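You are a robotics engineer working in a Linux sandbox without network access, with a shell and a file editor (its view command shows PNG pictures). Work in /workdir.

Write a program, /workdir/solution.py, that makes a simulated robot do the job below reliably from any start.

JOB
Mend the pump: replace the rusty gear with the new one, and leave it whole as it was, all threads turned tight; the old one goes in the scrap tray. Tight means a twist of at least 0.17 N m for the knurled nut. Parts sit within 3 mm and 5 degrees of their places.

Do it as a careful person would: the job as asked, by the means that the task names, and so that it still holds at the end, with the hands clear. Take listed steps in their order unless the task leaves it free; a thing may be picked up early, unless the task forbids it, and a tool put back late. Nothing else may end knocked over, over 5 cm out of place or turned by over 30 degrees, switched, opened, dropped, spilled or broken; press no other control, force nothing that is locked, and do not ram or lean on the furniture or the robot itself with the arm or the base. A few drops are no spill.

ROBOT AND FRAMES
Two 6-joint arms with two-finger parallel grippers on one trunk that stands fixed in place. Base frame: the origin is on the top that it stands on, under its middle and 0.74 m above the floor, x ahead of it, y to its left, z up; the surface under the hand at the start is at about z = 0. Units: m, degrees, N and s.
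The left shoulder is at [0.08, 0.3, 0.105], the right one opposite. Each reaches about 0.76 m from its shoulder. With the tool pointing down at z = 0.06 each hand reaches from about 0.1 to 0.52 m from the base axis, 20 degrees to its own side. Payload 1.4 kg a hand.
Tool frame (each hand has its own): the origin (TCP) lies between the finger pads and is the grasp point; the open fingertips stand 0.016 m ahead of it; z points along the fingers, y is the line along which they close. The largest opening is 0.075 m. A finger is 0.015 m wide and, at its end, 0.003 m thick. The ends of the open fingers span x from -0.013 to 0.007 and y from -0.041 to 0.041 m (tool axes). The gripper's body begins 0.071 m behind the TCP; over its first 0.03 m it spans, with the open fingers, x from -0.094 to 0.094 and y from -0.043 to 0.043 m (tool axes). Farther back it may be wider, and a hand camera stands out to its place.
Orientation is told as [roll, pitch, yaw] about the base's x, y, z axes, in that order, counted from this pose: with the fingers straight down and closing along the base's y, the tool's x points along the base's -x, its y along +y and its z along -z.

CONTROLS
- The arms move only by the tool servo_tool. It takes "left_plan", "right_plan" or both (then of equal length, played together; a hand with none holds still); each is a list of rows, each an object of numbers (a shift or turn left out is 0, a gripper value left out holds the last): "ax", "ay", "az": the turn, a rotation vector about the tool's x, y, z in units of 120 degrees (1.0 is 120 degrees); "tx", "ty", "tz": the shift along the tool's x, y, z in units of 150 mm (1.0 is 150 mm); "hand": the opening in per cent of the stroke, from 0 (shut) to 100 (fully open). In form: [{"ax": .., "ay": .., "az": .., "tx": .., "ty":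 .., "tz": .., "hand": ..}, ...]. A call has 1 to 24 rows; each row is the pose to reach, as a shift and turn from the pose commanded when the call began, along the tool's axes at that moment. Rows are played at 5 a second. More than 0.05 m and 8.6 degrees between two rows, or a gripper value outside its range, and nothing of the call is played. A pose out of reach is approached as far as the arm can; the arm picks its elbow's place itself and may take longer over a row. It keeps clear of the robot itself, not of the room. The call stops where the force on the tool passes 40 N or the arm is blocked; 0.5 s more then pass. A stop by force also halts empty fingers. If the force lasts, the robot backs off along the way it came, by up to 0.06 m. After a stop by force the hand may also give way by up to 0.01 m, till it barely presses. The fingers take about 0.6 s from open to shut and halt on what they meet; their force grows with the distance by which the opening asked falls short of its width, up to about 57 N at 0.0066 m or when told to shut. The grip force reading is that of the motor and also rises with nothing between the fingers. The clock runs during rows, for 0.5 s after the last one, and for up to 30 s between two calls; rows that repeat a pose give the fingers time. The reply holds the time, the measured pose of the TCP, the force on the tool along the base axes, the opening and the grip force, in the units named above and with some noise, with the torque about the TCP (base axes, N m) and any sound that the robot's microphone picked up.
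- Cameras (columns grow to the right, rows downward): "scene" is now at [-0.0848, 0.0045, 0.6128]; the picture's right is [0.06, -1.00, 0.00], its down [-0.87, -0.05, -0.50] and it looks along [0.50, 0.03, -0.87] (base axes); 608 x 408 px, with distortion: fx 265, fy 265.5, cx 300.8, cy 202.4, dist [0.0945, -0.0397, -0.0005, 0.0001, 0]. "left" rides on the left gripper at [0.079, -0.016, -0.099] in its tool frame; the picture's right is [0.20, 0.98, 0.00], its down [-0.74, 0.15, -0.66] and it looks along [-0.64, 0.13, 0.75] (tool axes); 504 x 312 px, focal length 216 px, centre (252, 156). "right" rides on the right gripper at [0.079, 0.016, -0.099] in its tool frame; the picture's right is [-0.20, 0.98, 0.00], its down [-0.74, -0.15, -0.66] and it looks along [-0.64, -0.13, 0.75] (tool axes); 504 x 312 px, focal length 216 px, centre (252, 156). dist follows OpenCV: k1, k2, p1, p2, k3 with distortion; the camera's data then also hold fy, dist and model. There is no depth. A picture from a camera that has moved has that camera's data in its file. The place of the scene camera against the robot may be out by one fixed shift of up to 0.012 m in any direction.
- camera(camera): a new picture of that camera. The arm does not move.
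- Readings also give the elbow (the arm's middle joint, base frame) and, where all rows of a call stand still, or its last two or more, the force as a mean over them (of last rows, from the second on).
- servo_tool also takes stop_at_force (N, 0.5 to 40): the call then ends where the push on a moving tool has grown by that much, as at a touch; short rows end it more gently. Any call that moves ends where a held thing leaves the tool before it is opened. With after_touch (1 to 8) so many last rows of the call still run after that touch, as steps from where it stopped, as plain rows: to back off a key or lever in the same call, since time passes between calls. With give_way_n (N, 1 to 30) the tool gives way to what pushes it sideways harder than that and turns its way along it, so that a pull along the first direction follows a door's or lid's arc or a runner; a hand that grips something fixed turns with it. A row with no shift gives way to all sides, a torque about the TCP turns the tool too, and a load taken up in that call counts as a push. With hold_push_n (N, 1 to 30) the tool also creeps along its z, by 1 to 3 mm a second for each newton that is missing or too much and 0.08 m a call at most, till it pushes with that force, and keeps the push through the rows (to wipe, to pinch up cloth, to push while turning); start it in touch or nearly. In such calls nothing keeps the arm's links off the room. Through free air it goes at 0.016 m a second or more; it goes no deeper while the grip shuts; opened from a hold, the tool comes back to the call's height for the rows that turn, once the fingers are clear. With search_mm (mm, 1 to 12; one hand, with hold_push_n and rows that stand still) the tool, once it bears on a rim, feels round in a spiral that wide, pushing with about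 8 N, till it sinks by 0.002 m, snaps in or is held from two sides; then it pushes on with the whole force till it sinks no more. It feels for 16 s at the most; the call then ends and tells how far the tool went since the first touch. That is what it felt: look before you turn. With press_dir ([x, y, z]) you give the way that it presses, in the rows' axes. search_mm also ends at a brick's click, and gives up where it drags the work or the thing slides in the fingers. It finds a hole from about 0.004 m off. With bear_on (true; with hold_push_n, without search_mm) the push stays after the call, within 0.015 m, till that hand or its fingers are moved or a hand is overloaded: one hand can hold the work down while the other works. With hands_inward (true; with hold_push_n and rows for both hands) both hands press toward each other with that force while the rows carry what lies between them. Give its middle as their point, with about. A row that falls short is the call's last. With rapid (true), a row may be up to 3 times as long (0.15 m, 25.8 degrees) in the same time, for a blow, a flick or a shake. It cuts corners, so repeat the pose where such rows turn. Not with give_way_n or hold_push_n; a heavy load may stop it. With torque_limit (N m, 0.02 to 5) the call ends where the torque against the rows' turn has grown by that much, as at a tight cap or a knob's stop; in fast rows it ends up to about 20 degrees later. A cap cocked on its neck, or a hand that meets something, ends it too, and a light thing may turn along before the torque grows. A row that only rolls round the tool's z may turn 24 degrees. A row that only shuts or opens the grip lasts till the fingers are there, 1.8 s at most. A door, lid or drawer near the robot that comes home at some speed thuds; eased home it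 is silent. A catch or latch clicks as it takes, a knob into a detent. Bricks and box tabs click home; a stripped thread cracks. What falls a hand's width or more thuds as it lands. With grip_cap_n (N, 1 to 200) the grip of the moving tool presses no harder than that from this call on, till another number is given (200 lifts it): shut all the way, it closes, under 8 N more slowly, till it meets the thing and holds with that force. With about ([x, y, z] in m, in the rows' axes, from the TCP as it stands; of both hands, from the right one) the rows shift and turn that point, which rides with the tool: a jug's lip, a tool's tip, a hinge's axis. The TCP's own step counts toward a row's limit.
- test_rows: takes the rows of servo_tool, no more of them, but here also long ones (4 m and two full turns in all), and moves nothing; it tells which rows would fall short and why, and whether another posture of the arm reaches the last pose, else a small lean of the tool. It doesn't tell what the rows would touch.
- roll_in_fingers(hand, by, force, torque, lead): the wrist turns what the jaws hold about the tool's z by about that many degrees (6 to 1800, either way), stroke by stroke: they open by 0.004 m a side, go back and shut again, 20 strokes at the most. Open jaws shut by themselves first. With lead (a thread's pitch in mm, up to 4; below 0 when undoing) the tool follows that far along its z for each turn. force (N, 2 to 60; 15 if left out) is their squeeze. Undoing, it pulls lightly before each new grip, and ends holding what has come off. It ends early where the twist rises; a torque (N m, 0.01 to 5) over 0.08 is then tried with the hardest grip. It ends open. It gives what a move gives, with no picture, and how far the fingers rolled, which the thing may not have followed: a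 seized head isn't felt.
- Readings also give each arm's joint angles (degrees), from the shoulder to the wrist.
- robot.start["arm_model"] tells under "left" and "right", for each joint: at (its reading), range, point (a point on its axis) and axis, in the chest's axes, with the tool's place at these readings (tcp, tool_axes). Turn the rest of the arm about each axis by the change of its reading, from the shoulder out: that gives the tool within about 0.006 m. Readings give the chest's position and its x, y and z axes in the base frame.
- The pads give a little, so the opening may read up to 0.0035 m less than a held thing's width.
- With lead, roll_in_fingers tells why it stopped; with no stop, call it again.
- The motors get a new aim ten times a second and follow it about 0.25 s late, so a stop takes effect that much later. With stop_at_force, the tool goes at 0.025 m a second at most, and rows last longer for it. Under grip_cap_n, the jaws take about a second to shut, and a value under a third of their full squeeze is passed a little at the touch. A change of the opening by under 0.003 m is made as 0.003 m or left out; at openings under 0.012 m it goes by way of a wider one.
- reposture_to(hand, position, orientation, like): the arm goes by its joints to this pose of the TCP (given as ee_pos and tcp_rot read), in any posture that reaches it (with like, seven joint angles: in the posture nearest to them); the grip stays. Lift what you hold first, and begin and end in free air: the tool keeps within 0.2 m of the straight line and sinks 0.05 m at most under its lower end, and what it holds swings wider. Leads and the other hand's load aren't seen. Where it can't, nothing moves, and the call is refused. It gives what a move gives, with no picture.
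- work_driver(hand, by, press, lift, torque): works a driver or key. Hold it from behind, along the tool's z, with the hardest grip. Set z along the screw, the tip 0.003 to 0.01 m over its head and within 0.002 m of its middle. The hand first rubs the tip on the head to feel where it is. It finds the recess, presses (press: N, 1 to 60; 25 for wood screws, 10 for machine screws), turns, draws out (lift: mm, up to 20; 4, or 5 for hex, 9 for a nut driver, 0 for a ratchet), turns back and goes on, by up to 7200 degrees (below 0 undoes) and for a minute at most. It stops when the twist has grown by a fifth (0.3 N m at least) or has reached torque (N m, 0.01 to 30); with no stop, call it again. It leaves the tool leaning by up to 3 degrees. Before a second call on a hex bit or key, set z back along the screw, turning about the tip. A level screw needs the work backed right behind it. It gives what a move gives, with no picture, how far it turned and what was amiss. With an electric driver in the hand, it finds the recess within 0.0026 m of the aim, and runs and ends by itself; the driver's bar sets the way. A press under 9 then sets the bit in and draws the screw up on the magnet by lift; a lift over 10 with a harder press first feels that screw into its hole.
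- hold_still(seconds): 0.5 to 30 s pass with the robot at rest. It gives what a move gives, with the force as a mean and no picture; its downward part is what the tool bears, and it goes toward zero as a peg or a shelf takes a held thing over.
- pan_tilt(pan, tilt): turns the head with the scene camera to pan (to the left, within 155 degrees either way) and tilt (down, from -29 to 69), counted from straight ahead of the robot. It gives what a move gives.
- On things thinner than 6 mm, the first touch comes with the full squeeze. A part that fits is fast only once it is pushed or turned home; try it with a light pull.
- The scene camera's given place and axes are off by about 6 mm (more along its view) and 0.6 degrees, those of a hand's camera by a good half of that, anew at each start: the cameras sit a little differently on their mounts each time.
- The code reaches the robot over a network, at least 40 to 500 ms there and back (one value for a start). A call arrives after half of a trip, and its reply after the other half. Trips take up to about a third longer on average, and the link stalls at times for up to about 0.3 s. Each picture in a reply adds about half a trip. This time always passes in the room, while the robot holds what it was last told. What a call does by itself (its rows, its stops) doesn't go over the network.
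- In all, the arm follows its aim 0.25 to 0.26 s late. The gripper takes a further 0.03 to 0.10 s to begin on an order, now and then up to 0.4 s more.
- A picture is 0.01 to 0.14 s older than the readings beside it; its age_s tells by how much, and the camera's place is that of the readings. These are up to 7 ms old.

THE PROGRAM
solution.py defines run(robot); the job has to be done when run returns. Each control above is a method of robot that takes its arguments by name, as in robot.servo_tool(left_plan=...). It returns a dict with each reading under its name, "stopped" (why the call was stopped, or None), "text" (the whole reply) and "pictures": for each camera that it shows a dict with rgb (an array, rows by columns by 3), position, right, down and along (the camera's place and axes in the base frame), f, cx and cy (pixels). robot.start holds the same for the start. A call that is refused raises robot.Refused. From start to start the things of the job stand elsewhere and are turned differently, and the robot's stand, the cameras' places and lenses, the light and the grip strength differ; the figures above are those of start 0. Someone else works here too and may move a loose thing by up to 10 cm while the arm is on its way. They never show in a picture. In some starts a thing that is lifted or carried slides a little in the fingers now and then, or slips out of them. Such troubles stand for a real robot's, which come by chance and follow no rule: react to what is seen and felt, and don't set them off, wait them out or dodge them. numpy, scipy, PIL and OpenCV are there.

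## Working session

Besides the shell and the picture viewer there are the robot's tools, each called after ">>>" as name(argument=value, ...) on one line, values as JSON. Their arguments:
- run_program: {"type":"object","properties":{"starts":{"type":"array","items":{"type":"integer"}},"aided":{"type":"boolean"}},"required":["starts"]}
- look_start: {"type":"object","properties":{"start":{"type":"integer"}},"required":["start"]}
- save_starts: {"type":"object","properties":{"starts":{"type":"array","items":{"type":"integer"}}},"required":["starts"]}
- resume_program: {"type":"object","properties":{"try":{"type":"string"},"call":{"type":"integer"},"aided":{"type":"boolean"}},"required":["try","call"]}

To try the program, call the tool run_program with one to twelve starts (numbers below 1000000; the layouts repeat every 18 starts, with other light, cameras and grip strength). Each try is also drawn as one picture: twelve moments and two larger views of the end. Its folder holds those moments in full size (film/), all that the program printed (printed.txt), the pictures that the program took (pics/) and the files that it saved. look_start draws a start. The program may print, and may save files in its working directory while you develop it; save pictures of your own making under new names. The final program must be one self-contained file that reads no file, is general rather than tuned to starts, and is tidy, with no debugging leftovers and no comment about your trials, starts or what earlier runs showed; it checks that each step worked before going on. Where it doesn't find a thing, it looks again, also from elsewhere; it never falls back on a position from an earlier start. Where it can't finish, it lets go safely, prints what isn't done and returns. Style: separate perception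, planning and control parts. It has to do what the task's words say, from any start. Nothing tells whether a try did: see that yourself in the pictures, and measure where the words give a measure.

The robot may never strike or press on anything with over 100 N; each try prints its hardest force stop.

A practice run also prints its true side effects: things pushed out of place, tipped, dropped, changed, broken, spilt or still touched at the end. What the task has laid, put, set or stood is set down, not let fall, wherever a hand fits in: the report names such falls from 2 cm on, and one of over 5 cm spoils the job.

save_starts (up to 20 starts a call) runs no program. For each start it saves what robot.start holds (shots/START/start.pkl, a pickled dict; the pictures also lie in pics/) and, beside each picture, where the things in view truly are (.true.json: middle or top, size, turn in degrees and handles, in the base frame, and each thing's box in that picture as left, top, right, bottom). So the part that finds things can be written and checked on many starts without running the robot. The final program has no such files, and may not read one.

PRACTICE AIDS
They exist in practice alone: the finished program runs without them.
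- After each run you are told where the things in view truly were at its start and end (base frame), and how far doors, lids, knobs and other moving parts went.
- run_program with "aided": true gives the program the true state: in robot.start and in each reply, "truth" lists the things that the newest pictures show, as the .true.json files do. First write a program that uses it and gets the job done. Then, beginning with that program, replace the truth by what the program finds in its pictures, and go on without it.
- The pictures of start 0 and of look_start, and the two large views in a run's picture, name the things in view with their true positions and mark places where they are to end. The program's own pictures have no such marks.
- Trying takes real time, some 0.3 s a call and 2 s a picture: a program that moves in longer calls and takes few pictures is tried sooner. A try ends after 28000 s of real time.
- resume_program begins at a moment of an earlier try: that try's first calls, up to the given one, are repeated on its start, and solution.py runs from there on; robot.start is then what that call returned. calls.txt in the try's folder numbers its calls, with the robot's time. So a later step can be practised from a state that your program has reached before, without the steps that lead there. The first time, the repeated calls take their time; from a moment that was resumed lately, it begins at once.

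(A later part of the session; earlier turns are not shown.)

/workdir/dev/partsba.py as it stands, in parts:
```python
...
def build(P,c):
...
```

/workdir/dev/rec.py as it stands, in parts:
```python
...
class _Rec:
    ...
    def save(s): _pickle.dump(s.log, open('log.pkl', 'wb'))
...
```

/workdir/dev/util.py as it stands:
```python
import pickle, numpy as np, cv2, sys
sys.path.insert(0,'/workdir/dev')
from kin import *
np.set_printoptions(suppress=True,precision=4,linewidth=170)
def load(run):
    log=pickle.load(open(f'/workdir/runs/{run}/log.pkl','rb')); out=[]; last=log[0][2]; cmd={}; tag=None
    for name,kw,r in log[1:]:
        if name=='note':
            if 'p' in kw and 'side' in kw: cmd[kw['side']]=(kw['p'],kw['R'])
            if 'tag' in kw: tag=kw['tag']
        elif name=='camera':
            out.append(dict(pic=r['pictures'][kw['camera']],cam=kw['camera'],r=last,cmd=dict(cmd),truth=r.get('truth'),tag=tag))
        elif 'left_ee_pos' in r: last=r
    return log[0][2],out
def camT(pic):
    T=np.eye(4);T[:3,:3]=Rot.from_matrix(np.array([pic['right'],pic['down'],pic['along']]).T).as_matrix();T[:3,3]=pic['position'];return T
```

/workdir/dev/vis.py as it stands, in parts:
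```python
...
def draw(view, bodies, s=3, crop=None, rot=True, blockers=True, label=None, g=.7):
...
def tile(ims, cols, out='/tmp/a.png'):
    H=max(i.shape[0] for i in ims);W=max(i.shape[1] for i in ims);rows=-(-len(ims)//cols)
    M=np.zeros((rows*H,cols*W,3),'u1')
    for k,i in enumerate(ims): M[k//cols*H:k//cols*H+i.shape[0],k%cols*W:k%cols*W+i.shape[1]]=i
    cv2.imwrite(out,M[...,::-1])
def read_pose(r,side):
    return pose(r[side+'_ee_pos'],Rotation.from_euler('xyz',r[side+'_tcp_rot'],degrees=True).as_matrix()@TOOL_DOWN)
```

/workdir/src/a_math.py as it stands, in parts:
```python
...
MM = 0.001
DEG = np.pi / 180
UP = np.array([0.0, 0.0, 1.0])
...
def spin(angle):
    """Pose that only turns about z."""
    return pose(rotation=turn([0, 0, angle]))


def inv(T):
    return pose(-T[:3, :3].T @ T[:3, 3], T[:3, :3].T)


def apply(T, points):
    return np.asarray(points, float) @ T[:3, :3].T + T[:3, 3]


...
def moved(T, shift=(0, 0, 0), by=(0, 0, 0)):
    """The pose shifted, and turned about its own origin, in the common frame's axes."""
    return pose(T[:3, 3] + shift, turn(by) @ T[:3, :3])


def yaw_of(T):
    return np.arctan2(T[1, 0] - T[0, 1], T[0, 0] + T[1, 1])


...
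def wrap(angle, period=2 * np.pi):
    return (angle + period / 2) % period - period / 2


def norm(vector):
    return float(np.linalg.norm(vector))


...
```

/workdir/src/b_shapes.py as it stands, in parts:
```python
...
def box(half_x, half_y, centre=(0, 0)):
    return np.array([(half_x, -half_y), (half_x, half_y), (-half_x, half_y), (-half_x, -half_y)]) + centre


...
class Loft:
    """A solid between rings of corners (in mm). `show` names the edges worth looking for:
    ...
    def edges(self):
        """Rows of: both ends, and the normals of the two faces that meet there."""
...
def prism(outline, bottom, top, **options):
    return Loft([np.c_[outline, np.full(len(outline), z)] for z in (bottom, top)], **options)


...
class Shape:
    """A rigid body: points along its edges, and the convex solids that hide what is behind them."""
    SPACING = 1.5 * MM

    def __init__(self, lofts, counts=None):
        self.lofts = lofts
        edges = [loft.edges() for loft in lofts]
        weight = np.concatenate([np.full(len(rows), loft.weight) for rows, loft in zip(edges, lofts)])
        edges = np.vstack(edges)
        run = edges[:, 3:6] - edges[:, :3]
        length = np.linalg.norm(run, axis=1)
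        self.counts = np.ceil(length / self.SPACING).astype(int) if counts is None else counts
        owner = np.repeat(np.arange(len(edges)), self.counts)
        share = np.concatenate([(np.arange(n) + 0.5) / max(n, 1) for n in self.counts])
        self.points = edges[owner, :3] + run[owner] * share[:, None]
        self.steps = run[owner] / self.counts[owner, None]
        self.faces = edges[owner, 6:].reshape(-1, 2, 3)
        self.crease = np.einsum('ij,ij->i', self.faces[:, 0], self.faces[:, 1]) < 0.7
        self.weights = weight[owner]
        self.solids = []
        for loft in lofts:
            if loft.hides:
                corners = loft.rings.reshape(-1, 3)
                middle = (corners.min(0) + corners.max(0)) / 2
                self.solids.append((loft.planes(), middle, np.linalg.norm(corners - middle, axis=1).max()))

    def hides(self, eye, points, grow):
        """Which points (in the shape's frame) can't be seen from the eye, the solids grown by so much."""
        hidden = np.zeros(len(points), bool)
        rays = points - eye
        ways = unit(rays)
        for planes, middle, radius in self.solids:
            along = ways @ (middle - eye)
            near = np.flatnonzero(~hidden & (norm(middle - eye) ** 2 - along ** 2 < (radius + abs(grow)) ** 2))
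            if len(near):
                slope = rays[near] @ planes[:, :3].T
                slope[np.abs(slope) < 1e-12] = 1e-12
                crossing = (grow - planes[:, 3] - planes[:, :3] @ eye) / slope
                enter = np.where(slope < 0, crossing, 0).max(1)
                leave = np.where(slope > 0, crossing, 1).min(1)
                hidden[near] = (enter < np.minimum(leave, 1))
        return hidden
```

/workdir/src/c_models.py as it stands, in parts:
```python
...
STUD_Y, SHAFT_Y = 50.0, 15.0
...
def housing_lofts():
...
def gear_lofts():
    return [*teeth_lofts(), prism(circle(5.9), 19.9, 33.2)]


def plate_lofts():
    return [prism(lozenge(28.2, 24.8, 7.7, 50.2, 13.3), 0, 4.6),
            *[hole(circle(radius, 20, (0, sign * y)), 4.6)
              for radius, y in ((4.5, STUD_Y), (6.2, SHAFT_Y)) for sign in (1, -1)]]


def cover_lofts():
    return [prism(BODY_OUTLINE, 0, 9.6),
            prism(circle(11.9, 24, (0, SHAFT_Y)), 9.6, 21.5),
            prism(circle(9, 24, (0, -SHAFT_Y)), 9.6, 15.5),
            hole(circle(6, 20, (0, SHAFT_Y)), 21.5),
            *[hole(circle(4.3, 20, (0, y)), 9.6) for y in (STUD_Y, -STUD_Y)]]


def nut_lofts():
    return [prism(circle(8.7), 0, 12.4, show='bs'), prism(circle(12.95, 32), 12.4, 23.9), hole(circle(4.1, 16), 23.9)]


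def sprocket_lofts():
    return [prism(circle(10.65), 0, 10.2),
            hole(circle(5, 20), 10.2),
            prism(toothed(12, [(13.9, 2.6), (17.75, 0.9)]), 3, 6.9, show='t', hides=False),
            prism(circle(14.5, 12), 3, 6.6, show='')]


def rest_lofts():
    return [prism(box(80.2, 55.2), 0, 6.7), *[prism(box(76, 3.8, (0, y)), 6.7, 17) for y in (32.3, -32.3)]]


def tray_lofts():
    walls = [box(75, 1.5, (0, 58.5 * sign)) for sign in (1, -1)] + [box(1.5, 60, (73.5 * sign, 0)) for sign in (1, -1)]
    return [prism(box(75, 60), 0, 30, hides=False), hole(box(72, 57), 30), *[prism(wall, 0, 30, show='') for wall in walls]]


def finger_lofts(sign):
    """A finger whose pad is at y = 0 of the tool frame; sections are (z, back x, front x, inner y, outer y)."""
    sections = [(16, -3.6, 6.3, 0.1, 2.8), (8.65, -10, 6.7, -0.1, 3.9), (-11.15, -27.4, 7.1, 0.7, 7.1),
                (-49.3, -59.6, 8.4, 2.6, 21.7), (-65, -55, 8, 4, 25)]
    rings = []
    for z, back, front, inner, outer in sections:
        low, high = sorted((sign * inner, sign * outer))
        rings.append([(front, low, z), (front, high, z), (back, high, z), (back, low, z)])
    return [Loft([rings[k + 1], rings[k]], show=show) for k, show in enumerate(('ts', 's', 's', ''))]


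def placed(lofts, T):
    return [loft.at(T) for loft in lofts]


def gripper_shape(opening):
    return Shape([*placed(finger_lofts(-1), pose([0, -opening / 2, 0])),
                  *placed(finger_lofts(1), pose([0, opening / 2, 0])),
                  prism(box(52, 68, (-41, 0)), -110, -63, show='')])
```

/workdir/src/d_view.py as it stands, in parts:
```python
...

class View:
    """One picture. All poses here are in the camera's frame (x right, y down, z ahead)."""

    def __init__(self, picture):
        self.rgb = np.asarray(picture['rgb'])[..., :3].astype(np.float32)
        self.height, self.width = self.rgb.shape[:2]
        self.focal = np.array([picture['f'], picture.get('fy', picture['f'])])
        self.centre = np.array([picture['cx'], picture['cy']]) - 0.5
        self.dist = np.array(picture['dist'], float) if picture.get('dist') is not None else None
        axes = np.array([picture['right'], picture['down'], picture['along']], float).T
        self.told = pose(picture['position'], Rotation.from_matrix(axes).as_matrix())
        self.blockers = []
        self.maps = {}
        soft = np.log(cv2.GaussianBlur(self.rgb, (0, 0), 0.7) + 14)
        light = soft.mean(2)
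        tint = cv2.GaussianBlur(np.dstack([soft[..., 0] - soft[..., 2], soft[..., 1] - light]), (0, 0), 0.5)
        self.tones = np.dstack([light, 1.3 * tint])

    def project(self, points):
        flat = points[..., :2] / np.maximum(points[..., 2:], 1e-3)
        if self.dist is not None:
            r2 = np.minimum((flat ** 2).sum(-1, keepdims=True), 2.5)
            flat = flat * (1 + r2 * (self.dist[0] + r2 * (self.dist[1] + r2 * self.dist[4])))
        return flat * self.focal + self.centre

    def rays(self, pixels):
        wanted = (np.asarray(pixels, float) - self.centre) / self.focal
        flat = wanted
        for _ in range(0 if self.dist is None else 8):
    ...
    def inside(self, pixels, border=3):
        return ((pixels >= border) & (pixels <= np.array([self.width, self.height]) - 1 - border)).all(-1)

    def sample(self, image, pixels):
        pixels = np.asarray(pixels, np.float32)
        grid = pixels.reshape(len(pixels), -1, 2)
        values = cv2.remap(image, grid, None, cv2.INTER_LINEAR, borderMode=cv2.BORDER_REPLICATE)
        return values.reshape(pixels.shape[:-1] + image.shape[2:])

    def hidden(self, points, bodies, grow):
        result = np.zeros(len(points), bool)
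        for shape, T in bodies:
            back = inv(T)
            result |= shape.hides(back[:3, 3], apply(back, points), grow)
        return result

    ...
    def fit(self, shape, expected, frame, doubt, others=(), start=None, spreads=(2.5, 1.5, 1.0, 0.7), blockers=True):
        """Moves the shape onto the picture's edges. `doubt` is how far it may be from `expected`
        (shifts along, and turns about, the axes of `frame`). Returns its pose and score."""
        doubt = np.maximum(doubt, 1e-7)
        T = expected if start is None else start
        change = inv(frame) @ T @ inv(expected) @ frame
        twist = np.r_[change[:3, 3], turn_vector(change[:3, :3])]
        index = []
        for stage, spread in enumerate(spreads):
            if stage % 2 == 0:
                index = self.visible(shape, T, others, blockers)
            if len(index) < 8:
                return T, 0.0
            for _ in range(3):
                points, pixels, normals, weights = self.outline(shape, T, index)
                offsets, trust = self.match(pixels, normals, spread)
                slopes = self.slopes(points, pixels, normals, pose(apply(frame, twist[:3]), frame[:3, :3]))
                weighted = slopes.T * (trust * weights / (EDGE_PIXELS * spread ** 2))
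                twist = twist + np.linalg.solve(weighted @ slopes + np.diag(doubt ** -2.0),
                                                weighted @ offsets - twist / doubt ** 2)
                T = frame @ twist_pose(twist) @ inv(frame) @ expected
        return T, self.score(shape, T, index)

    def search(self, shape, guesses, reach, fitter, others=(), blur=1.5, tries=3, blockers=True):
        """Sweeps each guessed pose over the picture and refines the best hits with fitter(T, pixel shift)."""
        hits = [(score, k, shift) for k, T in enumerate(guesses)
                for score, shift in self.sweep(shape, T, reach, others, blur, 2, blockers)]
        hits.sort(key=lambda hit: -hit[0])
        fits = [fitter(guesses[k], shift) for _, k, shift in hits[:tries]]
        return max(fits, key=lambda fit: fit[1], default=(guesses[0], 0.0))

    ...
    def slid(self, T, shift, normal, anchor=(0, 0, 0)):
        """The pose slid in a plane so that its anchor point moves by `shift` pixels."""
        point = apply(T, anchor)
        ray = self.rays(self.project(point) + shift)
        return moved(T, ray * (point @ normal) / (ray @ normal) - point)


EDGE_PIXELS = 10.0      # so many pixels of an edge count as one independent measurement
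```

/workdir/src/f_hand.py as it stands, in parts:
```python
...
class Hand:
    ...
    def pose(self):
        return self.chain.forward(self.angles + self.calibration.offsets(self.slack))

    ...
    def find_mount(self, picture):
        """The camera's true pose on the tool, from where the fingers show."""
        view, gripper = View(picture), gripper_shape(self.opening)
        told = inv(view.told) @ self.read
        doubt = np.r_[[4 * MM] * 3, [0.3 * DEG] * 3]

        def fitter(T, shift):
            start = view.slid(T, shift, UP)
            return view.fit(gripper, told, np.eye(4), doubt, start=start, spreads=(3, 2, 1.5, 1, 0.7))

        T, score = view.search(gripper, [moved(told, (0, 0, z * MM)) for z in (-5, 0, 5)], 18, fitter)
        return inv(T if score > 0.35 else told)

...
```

View /tmp/a.png

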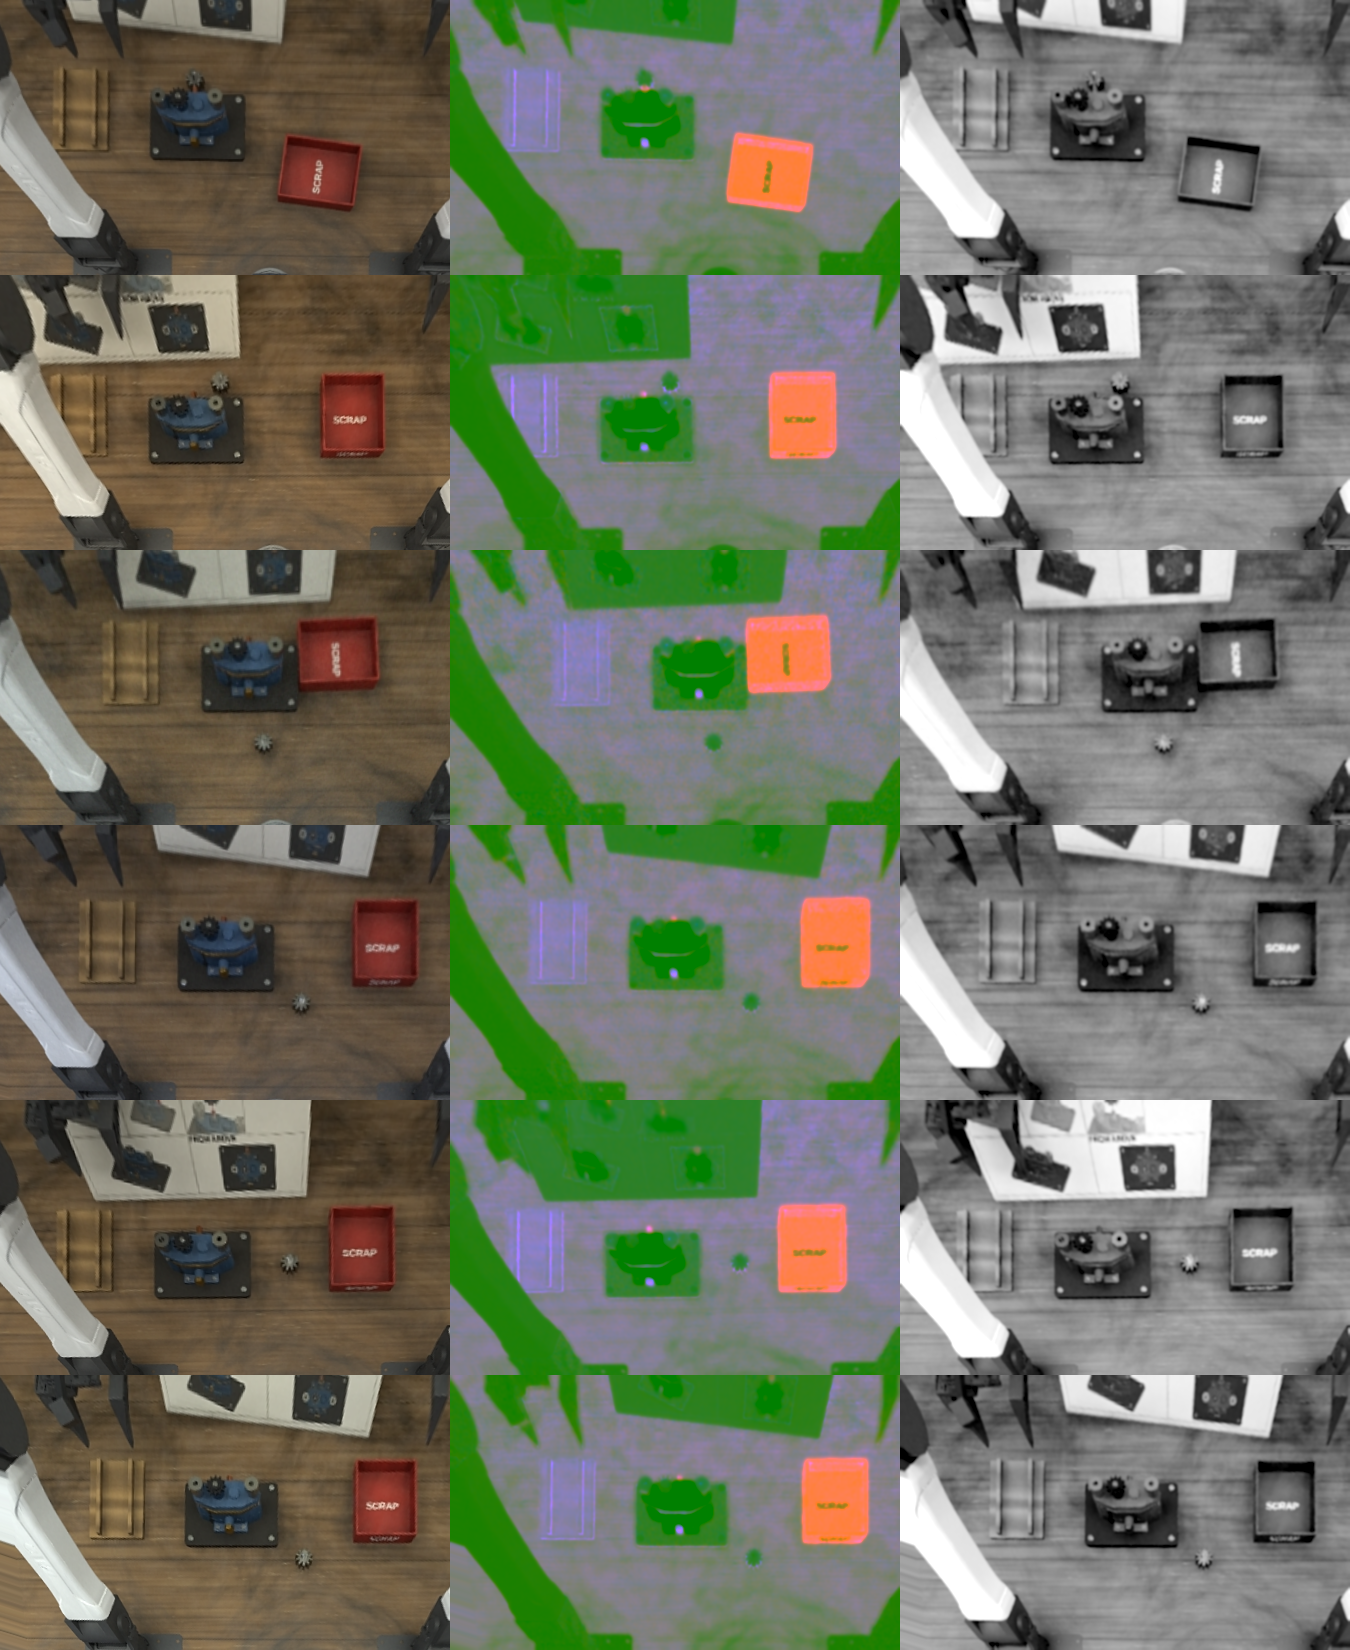

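```bash
cd /workdir
cat > /tmp/c.py <<'E'
exec(open('/workdir/dev/vis.py').read())
def tint(rgb):
    L=np.log(cv2.GaussianBlur(rgb.astype('f4'),(0,0),1.2)+6)
    return np.dstack([L[...,0]-L[...,1],L[...,1]-L[...,2]])
def wood(t):
    f=t.reshape(-1,2); f=f[(f[:,0]>.08)&(f[:,0]<.4)&(f[:,1]>.1)&(f[:,1]<.6)]
    return np.median(f,0)
for s in range(0,54,4):
    st=pickle.load(open(f'/workdir/shots/{s}/start.pkl','rb'))
    print(s,*[wood(tint(st['pictures'][c]['rgb'])).round(2) for c in ('scene','left','right')])
ims=[]
for run in ('011_start2','010_start2'):
  log=pickle.load(open(f'/workdir/runs/{run}/log.pkl','rb'))
  last=None;n=0
  for e in log[1:]:
    if e[0]!='note': n+=1
    if e[0]=='camera': last=(n,e)
    if e[0]=='note': print(run,last[0] if last else None,e[1].get('tag'),end='; ')
E
python3 /tmp/c.py
```

```text
0 [0.13 0.23] [0.15 0.27] [0.17 0.29]
4 [0.15 0.25] [0.16 0.26] [0.16 0.27]
8 [0.18 0.24] [0.19 0.29] [0.17 0.28]
12 [0.14 0.26] [0.14 0.29] [0.22 0.32]
16 [0.16 0.3 ] [0.24 0.35] [0.2  0.31]
20 [0.19 0.3 ] [0.21 0.32] [0.2  0.33]
24 [0.18 0.29] [0.21 0.32] [0.19 0.3 ]
28 [0.17 0.25] [0.22 0.33] [0.2  0.31]
32 [0.19 0.26] [0.21 0.32] [0.23 0.33]
36 [0.16 0.31] [0.15 0.33] [0.19 0.32]
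40 [0.13 0.26] [0.16 0.28] [0.2  0.33]
44 [0.2  0.34] [0.16 0.31] [0.16 0.34]
48 [0.19 0.28] [0.23 0.32] [0.21 0.31]
52 [0.2  0.29] [0.19 0.33] [0.2  0.32]
011_start2 298 gear; 011_start2 302 gear; 011_start2 304 at; 011_start2 306 gripped; 011_start2 308 lifted gear; 011_start2 310 lifted gear; 011_start2 312 lifted gear; 011_start2 314 put; 011_start2 324 empty; 011_start2 326 empty; 011_start2 328 empty; 011_start2 330 empty; 011_start2 332 empty; 011_start2 334 empty; 011_start2 336 empty; 011_start2 339 bench; 011_start2 342 bench; 011_start2 345 bench; 011_start2 348 bench; 011_start2 351 bench; 010_start2 224 put; 010_start2 234 plate; 010_start2 236 plate; 010_start2 238 plate; 010_start2 240 plate; 010_start2 242 plate; 010_start2 244 plate; 010_start2 248 plate; 010_start2 252 plate; 010_start2 254 at; 010_start2 256 gripped; 010_start2 258 lifted plate; 010_start2 260 lifted plate; 010_start2 262 lifted plate; 010_start2 264 put; 010_start2 274 rest; 010_start2 276 rest; 010_start2 278 rest; 010_start2 280 open; 010_start2 282 open; 010_start2 284 open; 010_start2 286 open; 010_start2 288 open; 010_start2 290 open; 010_start2 292 open; 010_start2 294 open; 
```

```bash
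cd /workdir && cat > /tmp/c.py <<'E'
exec(open('/workdir/dev/vis.py').read())
ims=[]
for run,ns in (('010_start2',(234,276)),('011_start2',(298,339,345,351))):
  log=[e for e in pickle.load(open(f'/workdir/runs/{run}/log.pkl','rb')) if e[0]!='note']
  for n in ns:
    rgb=log[n][2]['pictures']['left']['rgb'][::-1,::-1]
    L=np.log(cv2.GaussianBlur(rgb.astype('f4'),(0,0),1.2)+6)
    t=np.dstack([L[...,0]-L[...,1],L[...,1]-L[...,2]])
    f=t.reshape(-1,2); f=f[(f[:,0]>.08)&(f[:,0]<.4)&(f[:,1]>.1)&(f[:,1]<.6)]; w=np.median(f,0); print(n,w)
    t=t-w
    ims+=[((rgb/255.)**.7*255).astype('u1'),np.clip(128+np.dstack([t[...,0]*300,t[...,0]*0,t[...,1]*300]),0,255).astype('u1')]
    np.save(f'/tmp/t{n}.npy',np.dstack([t,L.mean(2)]))
tile(ims,4)
E
python3 /tmp/c.py
```

```text
234 [0.1509 0.263 ]
276 [0.1606 0.2898]
298 [0.1432 0.2458]
339 [0.1452 0.255 ]
345 [0.1557 0.2744]
351 [0.137  0.2455]
```

View /tmp/a.png

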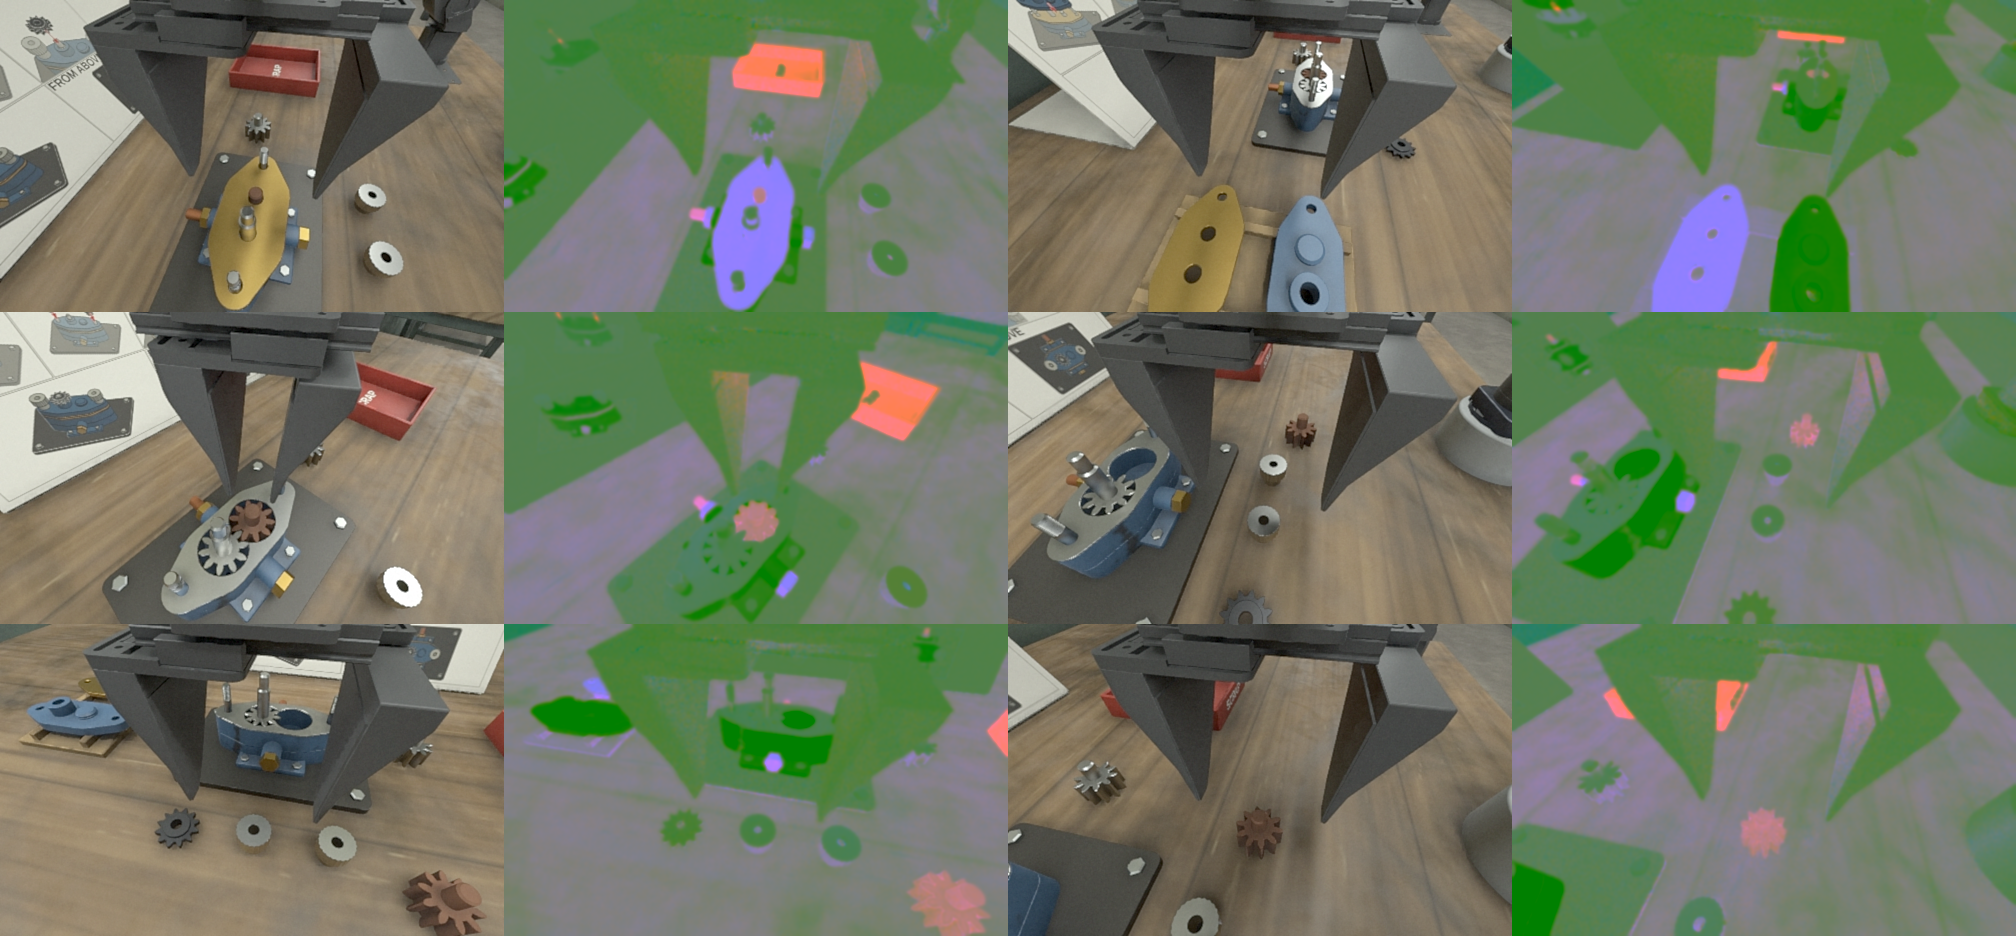

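```bash
cd /workdir && python3 - <<'E'
import numpy as np
def s(n,u,v,r=4): 
    t=np.load(f'/tmp/t{n}.npy'); return t[v-r:v+r+1,u-r:u+r+1].reshape(-1,3).mean(0).round(2)
print('brass',s(234,235,230),s(276,190,270))
print('cover',s(276,290,235),s(345,70,92))
print('rusty',s(351,251,210,8),s(345,445,280,10),s(298,252,210,8))
print('nut',s(345,245,203,2),s(234,378,252,2))
print('sprocket',s(345,165,205,3))
print('new',s(351,92,152,8),s(234,258,126,6))
print('tray',s(234,260,75),'rest',s(276,255,218,2),s(276,245,270,3))
print('base',s(351,60,260),'wood',s(351,350,260))
E
cat shots/0/pics/000_scene.json; python3 - <<'E'
import json
for s in (0,6,7,13):
    print([t for t in json.load(open(f'/workdir/shots/{s}/pics/000_scene.true.json'))['things'] if t['name']=='leaflet'])
E
```

```text
brass [0.05 0.5  4.12] [0.02 0.21 3.69]
cover [-0.39 -0.46  4.58] [-0.48 -0.51  4.28]
rusty [0.21 0.03 3.71] [ 0.19 -0.01  4.11] [ 0.18 -0.    4.08]
nut [-0.19 -0.2   4.59] [-0.18 -0.21  5.26]
sprocket [-0.19 -0.25  4.1 ]
new [-0.13 -0.13  4.31] [-0.15 -0.15  4.33]
tray [ 0.68 -0.1   4.09] rest [0.   0.07 4.49] [0.   0.05 4.47]
base [-0.14 -0.15  3.82] wood [-0.02 -0.05  4.54]
{"position": [-0.0848, 0.0045, 0.6128], "right": [0.0593, -0.9982, 0.0], "down": [-0.8664, -0.0515, -0.4966], "along": [0.4958, 0.0295, -0.868], "f": 265.0, "cx": 300.8, "cy": 202.4, "fy": 265.5, "dist": [0.0945, -0.0397, -0.0005, 0.0001, 0], "model": "radial", "age_s": 0.025}[{'name': 'leaflet', 'centre': [0.578, 0.244, 0.133], 'size': [0.42, 0.193, 0.265], 'yaw': -85.0, 'tilt': 0, 'foot_top_z': [0.0, 0.265], 'box': [139, 7, 306, 140]}]
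[{'name': 'leaflet', 'centre': [0.519, 0.154, 0.133], 'size': [0.42, 0.193, 0.265], 'yaw': -90.0, 'tilt': 0, 'foot_top_z': [0.0, 0.265], 'box': [242, 76, 397, 198]}]
[{'name': 'leaflet', 'centre': [0.527, 0.274, 0.133], 'size': [0.42, 0.193, 0.265], 'yaw': -88.0, 'tilt': 0, 'foot_top_z': [0.0, 0.265], 'box': [223, 77, 361, 192]}]
[{'name': 'leaflet', 'centre': [0.56, 0.023, 0.133], 'size': [0.42, 0.193, 0.265], 'yaw': -93.0, 'tilt': 0, 'foot_top_z': [0.0, 0.265], 'box': [131, -6, 320, 143]}]
```

```bash
cd /workdir && git init -q 2>/dev/null; cp -r src /tmp/src_old; python3 - <<'E'
import re
p='/workdir/src/b_shapes.py'; s=open(p).read()
s=s.replace('''    SPACING = 1.5 * MM

    def __init__(self, lofts, counts=None):''','''
    def __init__(self, lofts, spacing=1.5 * MM):''')
s=s.replace('''        self.counts = np.ceil(length / self.SPACING).astype(int) if counts is None else counts
        owner = np.repeat(np.arange(len(edges)), self.counts)
        share = np.concatenate([(np.arange(n) + 0.5) / max(n, 1) for n in self.counts])
        self.points = edges[owner, :3] + run[owner] * share[:, None]
        self.steps = run[owner] / self.counts[owner, None]
''','''        counts = np.ceil(length / spacing).astype(int)
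        owner = np.repeat(np.arange(len(edges)), counts)
        share = np.concatenate([(np.arange(n) + 0.5) / max(n, 1) for n in counts])
        self.points = edges[owner, :3] + run[owner] * share[:, None]
        self.steps = run[owner] / counts[owner, None]
''')
s=s.replace('''    def hides(self, eye, points, grow):''','''    @cached_property
    def skin(self):
        """Points on all of its edges, for keeping clear of other bodies."""
        points = Shape([Loft(loft.rings / MM) for loft in self.lofts if not loft.hole], 4 * MM).points
        return points[np.unique(np.round(points / (3 * MM)), axis=0, return_index=True)[1]]

    def distance(self, points, limit):
        """About how near the points (in the shape's frame) come to its solids, `limit` at most."""
        for planes, middle, radius in self.solids:
            near = points[((points - middle) ** 2).sum(1) < (radius + max(limit, 0)) ** 2]
            if len(near):
                limit = min(limit, (near @ planes[:, :3].T + planes[:, 3]).max(1).min())
        return limit

    def hides(self, eye, points, grow):''')
open(p,'w').write(s)
p='/workdir/src/a_math.py'; s=open(p).read()
s=s.replace('import numpy as np\nimport cv2\n','from functools import cached_property, lru_cache\n\nimport cv2\nimport numpy as np\n')
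open(p,'w').write(s)
p='/workdir/src/c_models.py'; s=open(p).read()
s=s.replace('''def finger_lofts(sign):''','''def leaflet_lofts():
    """The leaflet's stand; its frame is at the middle of its front foot, x toward its back."""
    return [Loft([np.c_[box(97, 215, (97, 0)), np.zeros(4)], np.c_[box(5, 215, (130, 0)), np.full(4, 265)]])]


def finger_lofts(sign):''')
s=s[:s.index('def gripper_shape')]+'''@lru_cache(maxsize=64)
def gripper_shape(opening):
    return Shape([*placed(finger_lofts(-1), pose([0, -opening / 2, 0])),
                  *placed(finger_lofts(1), pose([0, opening / 2, 0])),
                  prism(box(52, 68, (-41, 0)), -110, -63, show=''),
                  prism(box(96, 44), -135, -100, show='')])


class Thing:
    """`tint` is its (red, yellow) against the bench's wood; it looks the same after a turn by `period`."""

    def __init__(self, name, lofts, tint=(0, 0), period=360 * DEG, spacing=1.5 * MM):
        self.name, self.lofts, self.tint, self.period = name, lofts, np.array(tint), period
        self.shape = Shape(lofts, spacing)
        corners = np.vstack([loft.rings.reshape(-1, 3) for loft in lofts])
        self.half = np.abs(corners[:, :2]).max(0)
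        self.radius, self.height = np.hypot(*corners[:, :2].T).max(), corners[:, 2].max()
        self.middle = np.array([0, 0, self.height / 2])
        self.place = None


class Part(Thing):
    """A part of the pump (lengths in mm). `seat` is its place in the pump, which it enters with its underside at
    the height `mouth`. The hand takes it at `grip`, where it is `width` wide; a round part from any side."""

    def __init__(self, name, lofts, tint, period, seat, mouth, grip, width, is_round=True):
        super().__init__(name, lofts, tint, period * DEG)
        self.seat, self.mouth = pose(np.array(seat) * MM), mouth * MM
        self.grip, self.width, self.is_round = np.array(grip) * MM, width * MM, is_round
        self.mounted = False


STEEL, RUST, BRASS, BLUE, RED, TAN = (-0.16, -0.2), (0.2, 0), (0.04, 0.42), (-0.46, -0.5), (0.72, -0.05), (0.02, 0.14)


def make_nut(name, y):
    return Part(name, nut_lofts(), STEEL, 0, (0, y, 61), 73.5, (0, 0, 27), 25.5)


def make_gear(name, tint):
    return Part(name, gear_lofts(), tint, 36, (0, -SHAFT_Y, 26), 46, (0, 0, 37), 12)
'''
open(p,'w').write(s)
p='/workdir/src/d_view.py'; s=open(p).read()
s=s.replace('''class View:
    """One picture. All poses here are in the camera's frame (x right, y down, z ahead)."""

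    def __init__(self, picture):
''','''EDGE_PIXELS = 10.0      # so many pixels of an edge count as one independent measurement


class View:
    """One picture. Poses here are in the camera's frame (x right, y down, z ahead); `place` is the camera's own."""

    def __init__(self, picture, wood=None):
''').replace('''

EDGE_PIXELS = 10.0      # so many pixels of an edge count as one independent measurement
''','\n',0)
i=s.rindex('\n\nEDGE_PIXELS'); s=s[:i]
s=s.replace('''        self.told = pose(picture['position'], Rotation.from_matrix(axes).as_matrix())
''','''        self.place = pose(picture['position'], Rotation.from_matrix(axes).as_matrix())
''')
s=s.replace('''        self.tones = np.dstack([light, 1.3 * tint])
''','''        self.tones = np.dstack([light, 1.3 * tint])
        soft = np.log(cv2.GaussianBlur(self.rgb, (0, 0), 1.0) + 6)
        self.colours = np.dstack([soft[..., 0] - soft[..., 1], soft[..., 1] - soft[..., 2], soft.mean(2)])
        self.wood = self.find_wood() if wood is None else wood
        self.colours -= self.wood

    def find_wood(self):
        """The bench's colour (red, yellow, light) in this camera."""
        colours = self.colours.reshape(-1, 3)
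        brown = ((colours[:, :2] > (0.08, 0.12)) & (colours[:, :2] < (0.4, 0.55))).all(1)
        return np.median(colours[brown], 0) if brown.any() else np.float32([0.18, 0.29, 4.4])
''')
open(p,'w').write(s)
E
cat > src/d_z_find.py <<'E'


# ======================================================================================
# Perception: finding things on the bench. Poses here are in the base frame.
# ======================================================================================

CELL = 3 * MM
GRID = np.dstack(np.meshgrid(np.arange(0.06, 0.66, CELL), np.arange(-0.55, 0.6, CELL), indexing='ij'))


def in_camera(view, bodies):
    back = inv(view.place)
    return [(shape, back @ T) for shape, T in bodies]


def from_above(view, height, bodies=()):
    """The picture's colours on a level grid at this height, and where they are not those of a known body."""
    back = inv(view.place)
    points = apply(back, np.dstack([GRID, np.full(GRID.shape[:2], height)]))
    pixels = view.project(points)
    shown = (points[..., 2] > 0.05) & view.inside(pixels)
    on_bench = points[shown] * view.place[2, 3] / (view.place[2, 3] - height)
    shown[shown] = ~view.hidden(on_bench, view.blockers + in_camera(view, bodies), 2 * MM)
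    return view.sample(view.colours, pixels), shown


def colour_hints(view, thing, bodies=(), count=4):
    """Places (x, y) where a patch of the thing's size and tint stands out, the likeliest first."""
    colours, shown = from_above(view, 0.6 * thing.height, bodies)
    way = thing.tint / norm(thing.tint) ** 2
    along = colours[..., :2] @ way
    aside = np.linalg.norm(colours[..., :2] - along[..., None] * thing.tint, axis=2)
    likeness = np.clip(1.6 * along - 0.5, 0, 1) * np.exp(-(aside / (0.06 + 0.3 * norm(thing.tint))) ** 2)
    size = np.sqrt(thing.half.prod()) / CELL

    def mean(spread, floor):
        share = cv2.GaussianBlur(shown.astype(float), (0, 0), spread)
        return cv2.GaussianBlur(likeness * shown, (0, 0), spread) / np.maximum(share, floor)

    response = mean(0.5 * size, 0.7) - mean(1.5 * size, 0.3)
    peaks = (response >= cv2.dilate(response, np.ones((9, 9)))) & (response > 0.08)
    return GRID[peaks][np.argsort(-response[peaks])[:count]]


def locate(view, thing, guesses, bodies=(), reach=15 * MM, loose=2 * MM, tries=3):
    """Fits a thing that stands near one of the guessed poses, its height out by `loose`. Returns pose and score."""
    back, others = inv(view.place), in_camera(view, bodies)
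    doubt = np.r_[6 * MM, 6 * MM, loose, 0.4 * DEG, 0.4 * DEG, 7 * DEG]

    def fitter(T, shift):
        T = view.slid(T, shift, back[:3, 2], thing.middle)
        return view.fit(thing.shape, T, pose(T[:3, 3], back[:3, :3]), doubt, others)

    pixels = int(reach * view.focal[0] / norm(guesses[0][:3, 3] - view.place[:3, 3])) + 2
    T, score = view.search(thing.shape, [back @ T for T in guesses], pixels, fitter, others, tries=tries)
    return view.place @ T, score


def every_yaw(thing, T):
    count = max(1, round(thing.period / min(10 * DEG, 4 * MM / thing.radius + 5 * DEG)))
    return [moved(T, by=UP * thing.period * k / count) for k in range(count)]


def discover(view, thing, bodies=(), heights=(0.0,), count=4):
    """Every (pose, score) at which the thing might stand in this picture, the best first."""
    found = []
    for x, y in colour_hints(view, thing, bodies, count):
        guesses = [T for z in heights for T in every_yaw(thing, pose([x, y, z]))]
        found.append(locate(view, thing, guesses, bodies, 10 * MM + 0.3 * thing.radius))
    return sorted(found, key=lambda fit: -fit[1])


def find_leaflet(view):
    """The pose of the leaflet's foot: a long line with wood before it and white paper behind. None without one."""
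    colours, shown = from_above(view, 0.0)
    pale = (shown & (colours[..., 2] > 0.25) & (colours[..., 1] < -0.08)).astype(np.float32)
    wood = (shown & (np.abs(colours[..., :2]) < 0.1).all(2)).astype(np.float32)
    best, place = 0.3, None
    for yaw in np.arange(-40, 41, 2) * DEG:
        strip = np.zeros((3, 151, 151), np.float32)
        for layer, (first, last) in zip(strip, ((1, 5), (-5, -1))):
            corners = box((last - first) / 2, 70, ((last + first) / 2, 0)) @ spin(yaw)[:2, :2].T + 75
            cv2.fillConvexPoly(layer, np.round(corners[:, ::-1]).astype(np.int32), 1.0)
        behind, before = (cv2.filter2D(image, -1, layer / layer.sum(), borderType=cv2.BORDER_CONSTANT)
                          for image, layer in zip((pale, wood), strip))
        response = behind * np.minimum(before + 0.3, 1)
        if response.max() > best:
            best = response.max()
            place = pose([*GRID.reshape(-1, 2)[response.argmax()], 0]) @ spin(yaw)
    return place
E
sed -i 's/view.told/view.place/' src/f_hand.py
cat > dev/t_scene.py <<'E'
exec(open('/workdir/dev/vis.py').read())
import json,time
SEAT = dict(plate=pose([0,0,.046]), cover=pose([0,0,.051]), nutA=pose([0,.05,.061]), nutB=pose([0,-.05,.061]), sprocket=pose([0,.015,.074]))
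LOFTS = dict(plate=plate_lofts(), cover=cover_lofts(), nutA=nut_lofts(), nutB=nut_lofts(), sprocket=sprocket_lofts())
pump=Thing('pump',housing_lofts() + [l for p in SEAT for l in placed(LOFTS[p], SEAT[p])],BLUE)
tray=Thing('tray',tray_lofts(),RED,180*DEG,3*MM); rest=Thing('rest',rest_lofts(),TAN,180*DEG,3*MM); gear=make_gear('g',STEEL); leaf=Thing('l',leaflet_lofts(),spacing=.02)
ims=[]
for s in eval(sys.argv[1]):
    st=pickle.load(open(f'/workdir/shots/{s}/start.pkl','rb')); v=View(st['pictures']['scene'])
    d={t['name']:t for t in json.load(open(f'/workdir/shots/{s}/pics/000_scene.true.json'))['things'] if 'centre' in t}
    t0=time.time(); L=find_leaflet(v); bodies=[(leaf.shape,L)] if L is not None else []
    tl=d['leaflet']; y=(tl['yaw']+90)*DEG; foot=np.array(tl['centre'][:2])-.0965*np.array([np.cos(y),np.sin(y)])
    line=f"{s} leaf {None if L is None else np.r_[(L[:2,3]-foot)/MM,(yaw_of(L)-y)/DEG].round(0)}"
    bodies+=[(gripper_shape(.075),read_pose(st,side)) for side in ('left','right')]
    for th,name in ((pump,'pump cover'),(tray,'scrap tray'),(rest,'ribbed rest'),(gear,'new gear')):
        f=discover(v,th,bodies,count=3 if th is not gear else 6)
        if not f: line+=f' | {th.name} none'; continue
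        T,sc=f[0]; e=np.r_[(T[:2,3]-d[name]['centre'][:2])/MM, wrap(yaw_of(T)-(d[name]['yaw']+90)*DEG,th.period)/DEG] if name in d else np.zeros(3)
        line+=f" | {th.name} {e.round(0)} {sc:.2f} {f[1][1] if len(f)>1 else 0:.2f}"
        if sc>.3: bodies.append((th.shape,T))
    print(line,round(time.time()-t0,1))
    ims.append(draw(v,in_camera(v,bodies),2,(110,60,480,320),rot=False,label=str(s)))
tile(ims[:6],3)
E
python3 dev/t_scene.py "range(18)"
```

```text
0 leaf [ 1. -3. -1.] | pump [-7. -5.  0.] 0.49 0.15 | tray [-6. -7.  0.] 0.58 0.00 | rest [-7. -4. -0.] 0.55 0.16 | g [  3. -22.  -2.] 0.14 0.13 3.2
1 leaf [17.  9. -2.] | pump [10.  6. -1.] 0.51 0.16 | tray [ 3.  9. -1.] 0.57 0.00 | rest [13.  6. -1.] 0.55 0.19 | g [-19. -11. -17.] 0.18 0.12 3.3
2 leaf [13.  3. -1.] | pump [2. 7. 0.] 0.46 0.12 | tray [ 0.  4. -0.] 0.56 0.00 | rest [ 6. 14.  0.] 0.41 0.21 | g [283. 591.   6.] 0.15 0.12 3.3
3 leaf [16.  3. -2.] | pump [ 7. -4. -0.] 0.48 0.14 | tray [ 2. -4. -1.] 0.55 0.00 | rest [10. -2. -0.] 0.42 0.18 | g [23.  5. 10.] 0.13 0.12 3.4
4 leaf [11. 12. -2.] | pump [ 1.  2. -0.] 0.52 0.16 | tray [-3.  4. -0.] 0.57 0.00 | rest [ 4.  3. -1.] 0.46 0.24 | g [237. 484.  14.] 0.13 0.12 3.4
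5 leaf [23.  7.  0.] | pump [15. -6. -0.] 0.48 0.14 | tray [10. -2. -1.] 0.56 0.00 | rest [16. -7.  0.] 0.51 0.14 | g [294.  81. -13.] 0.21 0.19 3.2
6 leaf [19.  1.  0.] | pump [ 9. -5. -0.] 0.42 0.00 | tray [ 10. -11.   0.] 0.53 0.00 | rest [14.  3. -0.] 0.27 0.22 | g [ 32. -11. -16.] 0.13 0.10 2.2
7 leaf [ 4. 22.  0.] | pump [2. 9. 0.] 0.53 0.00 | tray [ 1. 12. -1.] 0.52 0.00 | rest [1. 9. 0.] 0.32 0.29 | g [-27.  15.   0.] 0.22 0.17 2.2
8 leaf [10.  1. -1.] | pump [3. 1. 0.] 0.49 0.15 | tray [ 3. -2.  0.] 0.57 0.00 | rest [ 3.  3. -0.] 0.57 0.21 | g [ 7. 21.  6.] 0.15 0.11 3.5
9 leaf [22.  6. -1.] | pump [13.  5.  0.] 0.47 0.26 | tray [12.  3. -1.] 0.57 0.00 | rest [15. 11.  0.] 0.50 0.40 | g [29. -3. 12.] 0.14 0.09 2.9
10 leaf [ -2. -11.   0.] | pump [-4. -0.  1.] 0.48 0.12 | tray [-7.  6. -0.] 0.50 0.00 | rest [-5. -1.  0.] 0.43 0.21 | g [14. 11. 10.] 0.14 0.11 3.5
11 leaf [ 4. 13.  0.] | pump [-5. 12.  1.] 0.49 0.14 | tray [-4. 11.  1.] 0.58 0.00 | rest [-8. 15.  1.] 0.59 0.00 | g [205. 385.   9.] 0.13 0.13 3.0
12 leaf [14. -4.  0.] | pump [5. 2. 0.] 0.45 0.16 | tray [6. 2. 0.] 0.59 0.58 | rest [4. 6. 0.] 0.45 0.20 | g [394. 555. -13.] 0.13 0.10 3.5
13 leaf [-2.  7. -1.] | pump [-2. -7. -0.] 0.48 0.18 | tray [-9. -0. -2.] 0.56 0.00 | rest [ -3. -12.  -0.] 0.51 0.26 | g [247. 443.   8.] 0.14 0.13 3.2
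14 leaf [  0. -69.  -1.] | pump [-3. -7. -1.] 0.50 0.13 | tray [-8. -7. -1.] 0.58 0.00 | rest [-0. -7. -1.] 0.62 0.22 | g [-5. -6. 14.] 0.25 0.20 3.3
15 leaf [ 5. -1. -1.] | pump [-4. -1. -0.] 0.48 0.17 | tray [-5. -5. -0.] 0.55 0.00 | rest [-3.  2. -0.] 0.55 0.25 | g [-186. -488.    2.] 0.12 0.11 3.3
16 leaf [11. -9. -2.] | pump [7. 8. 0.] 0.49 0.14 | tray [ 5. 11. -0.] 0.55 0.00 | rest [7. 8. 0.] 0.61 0.22 | g [ -2.   4. -14.] 0.19 0.12 3.4
17 leaf [16. -0.  0.] | pump [7. 1. 0.] 0.49 0.13 | tray [ 6.  2. -1.] 0.53 0.00 | rest [7. 1. 0.] 0.48 0.00 | g [27. -1. -2.] 0.13 0.10 3.2
```

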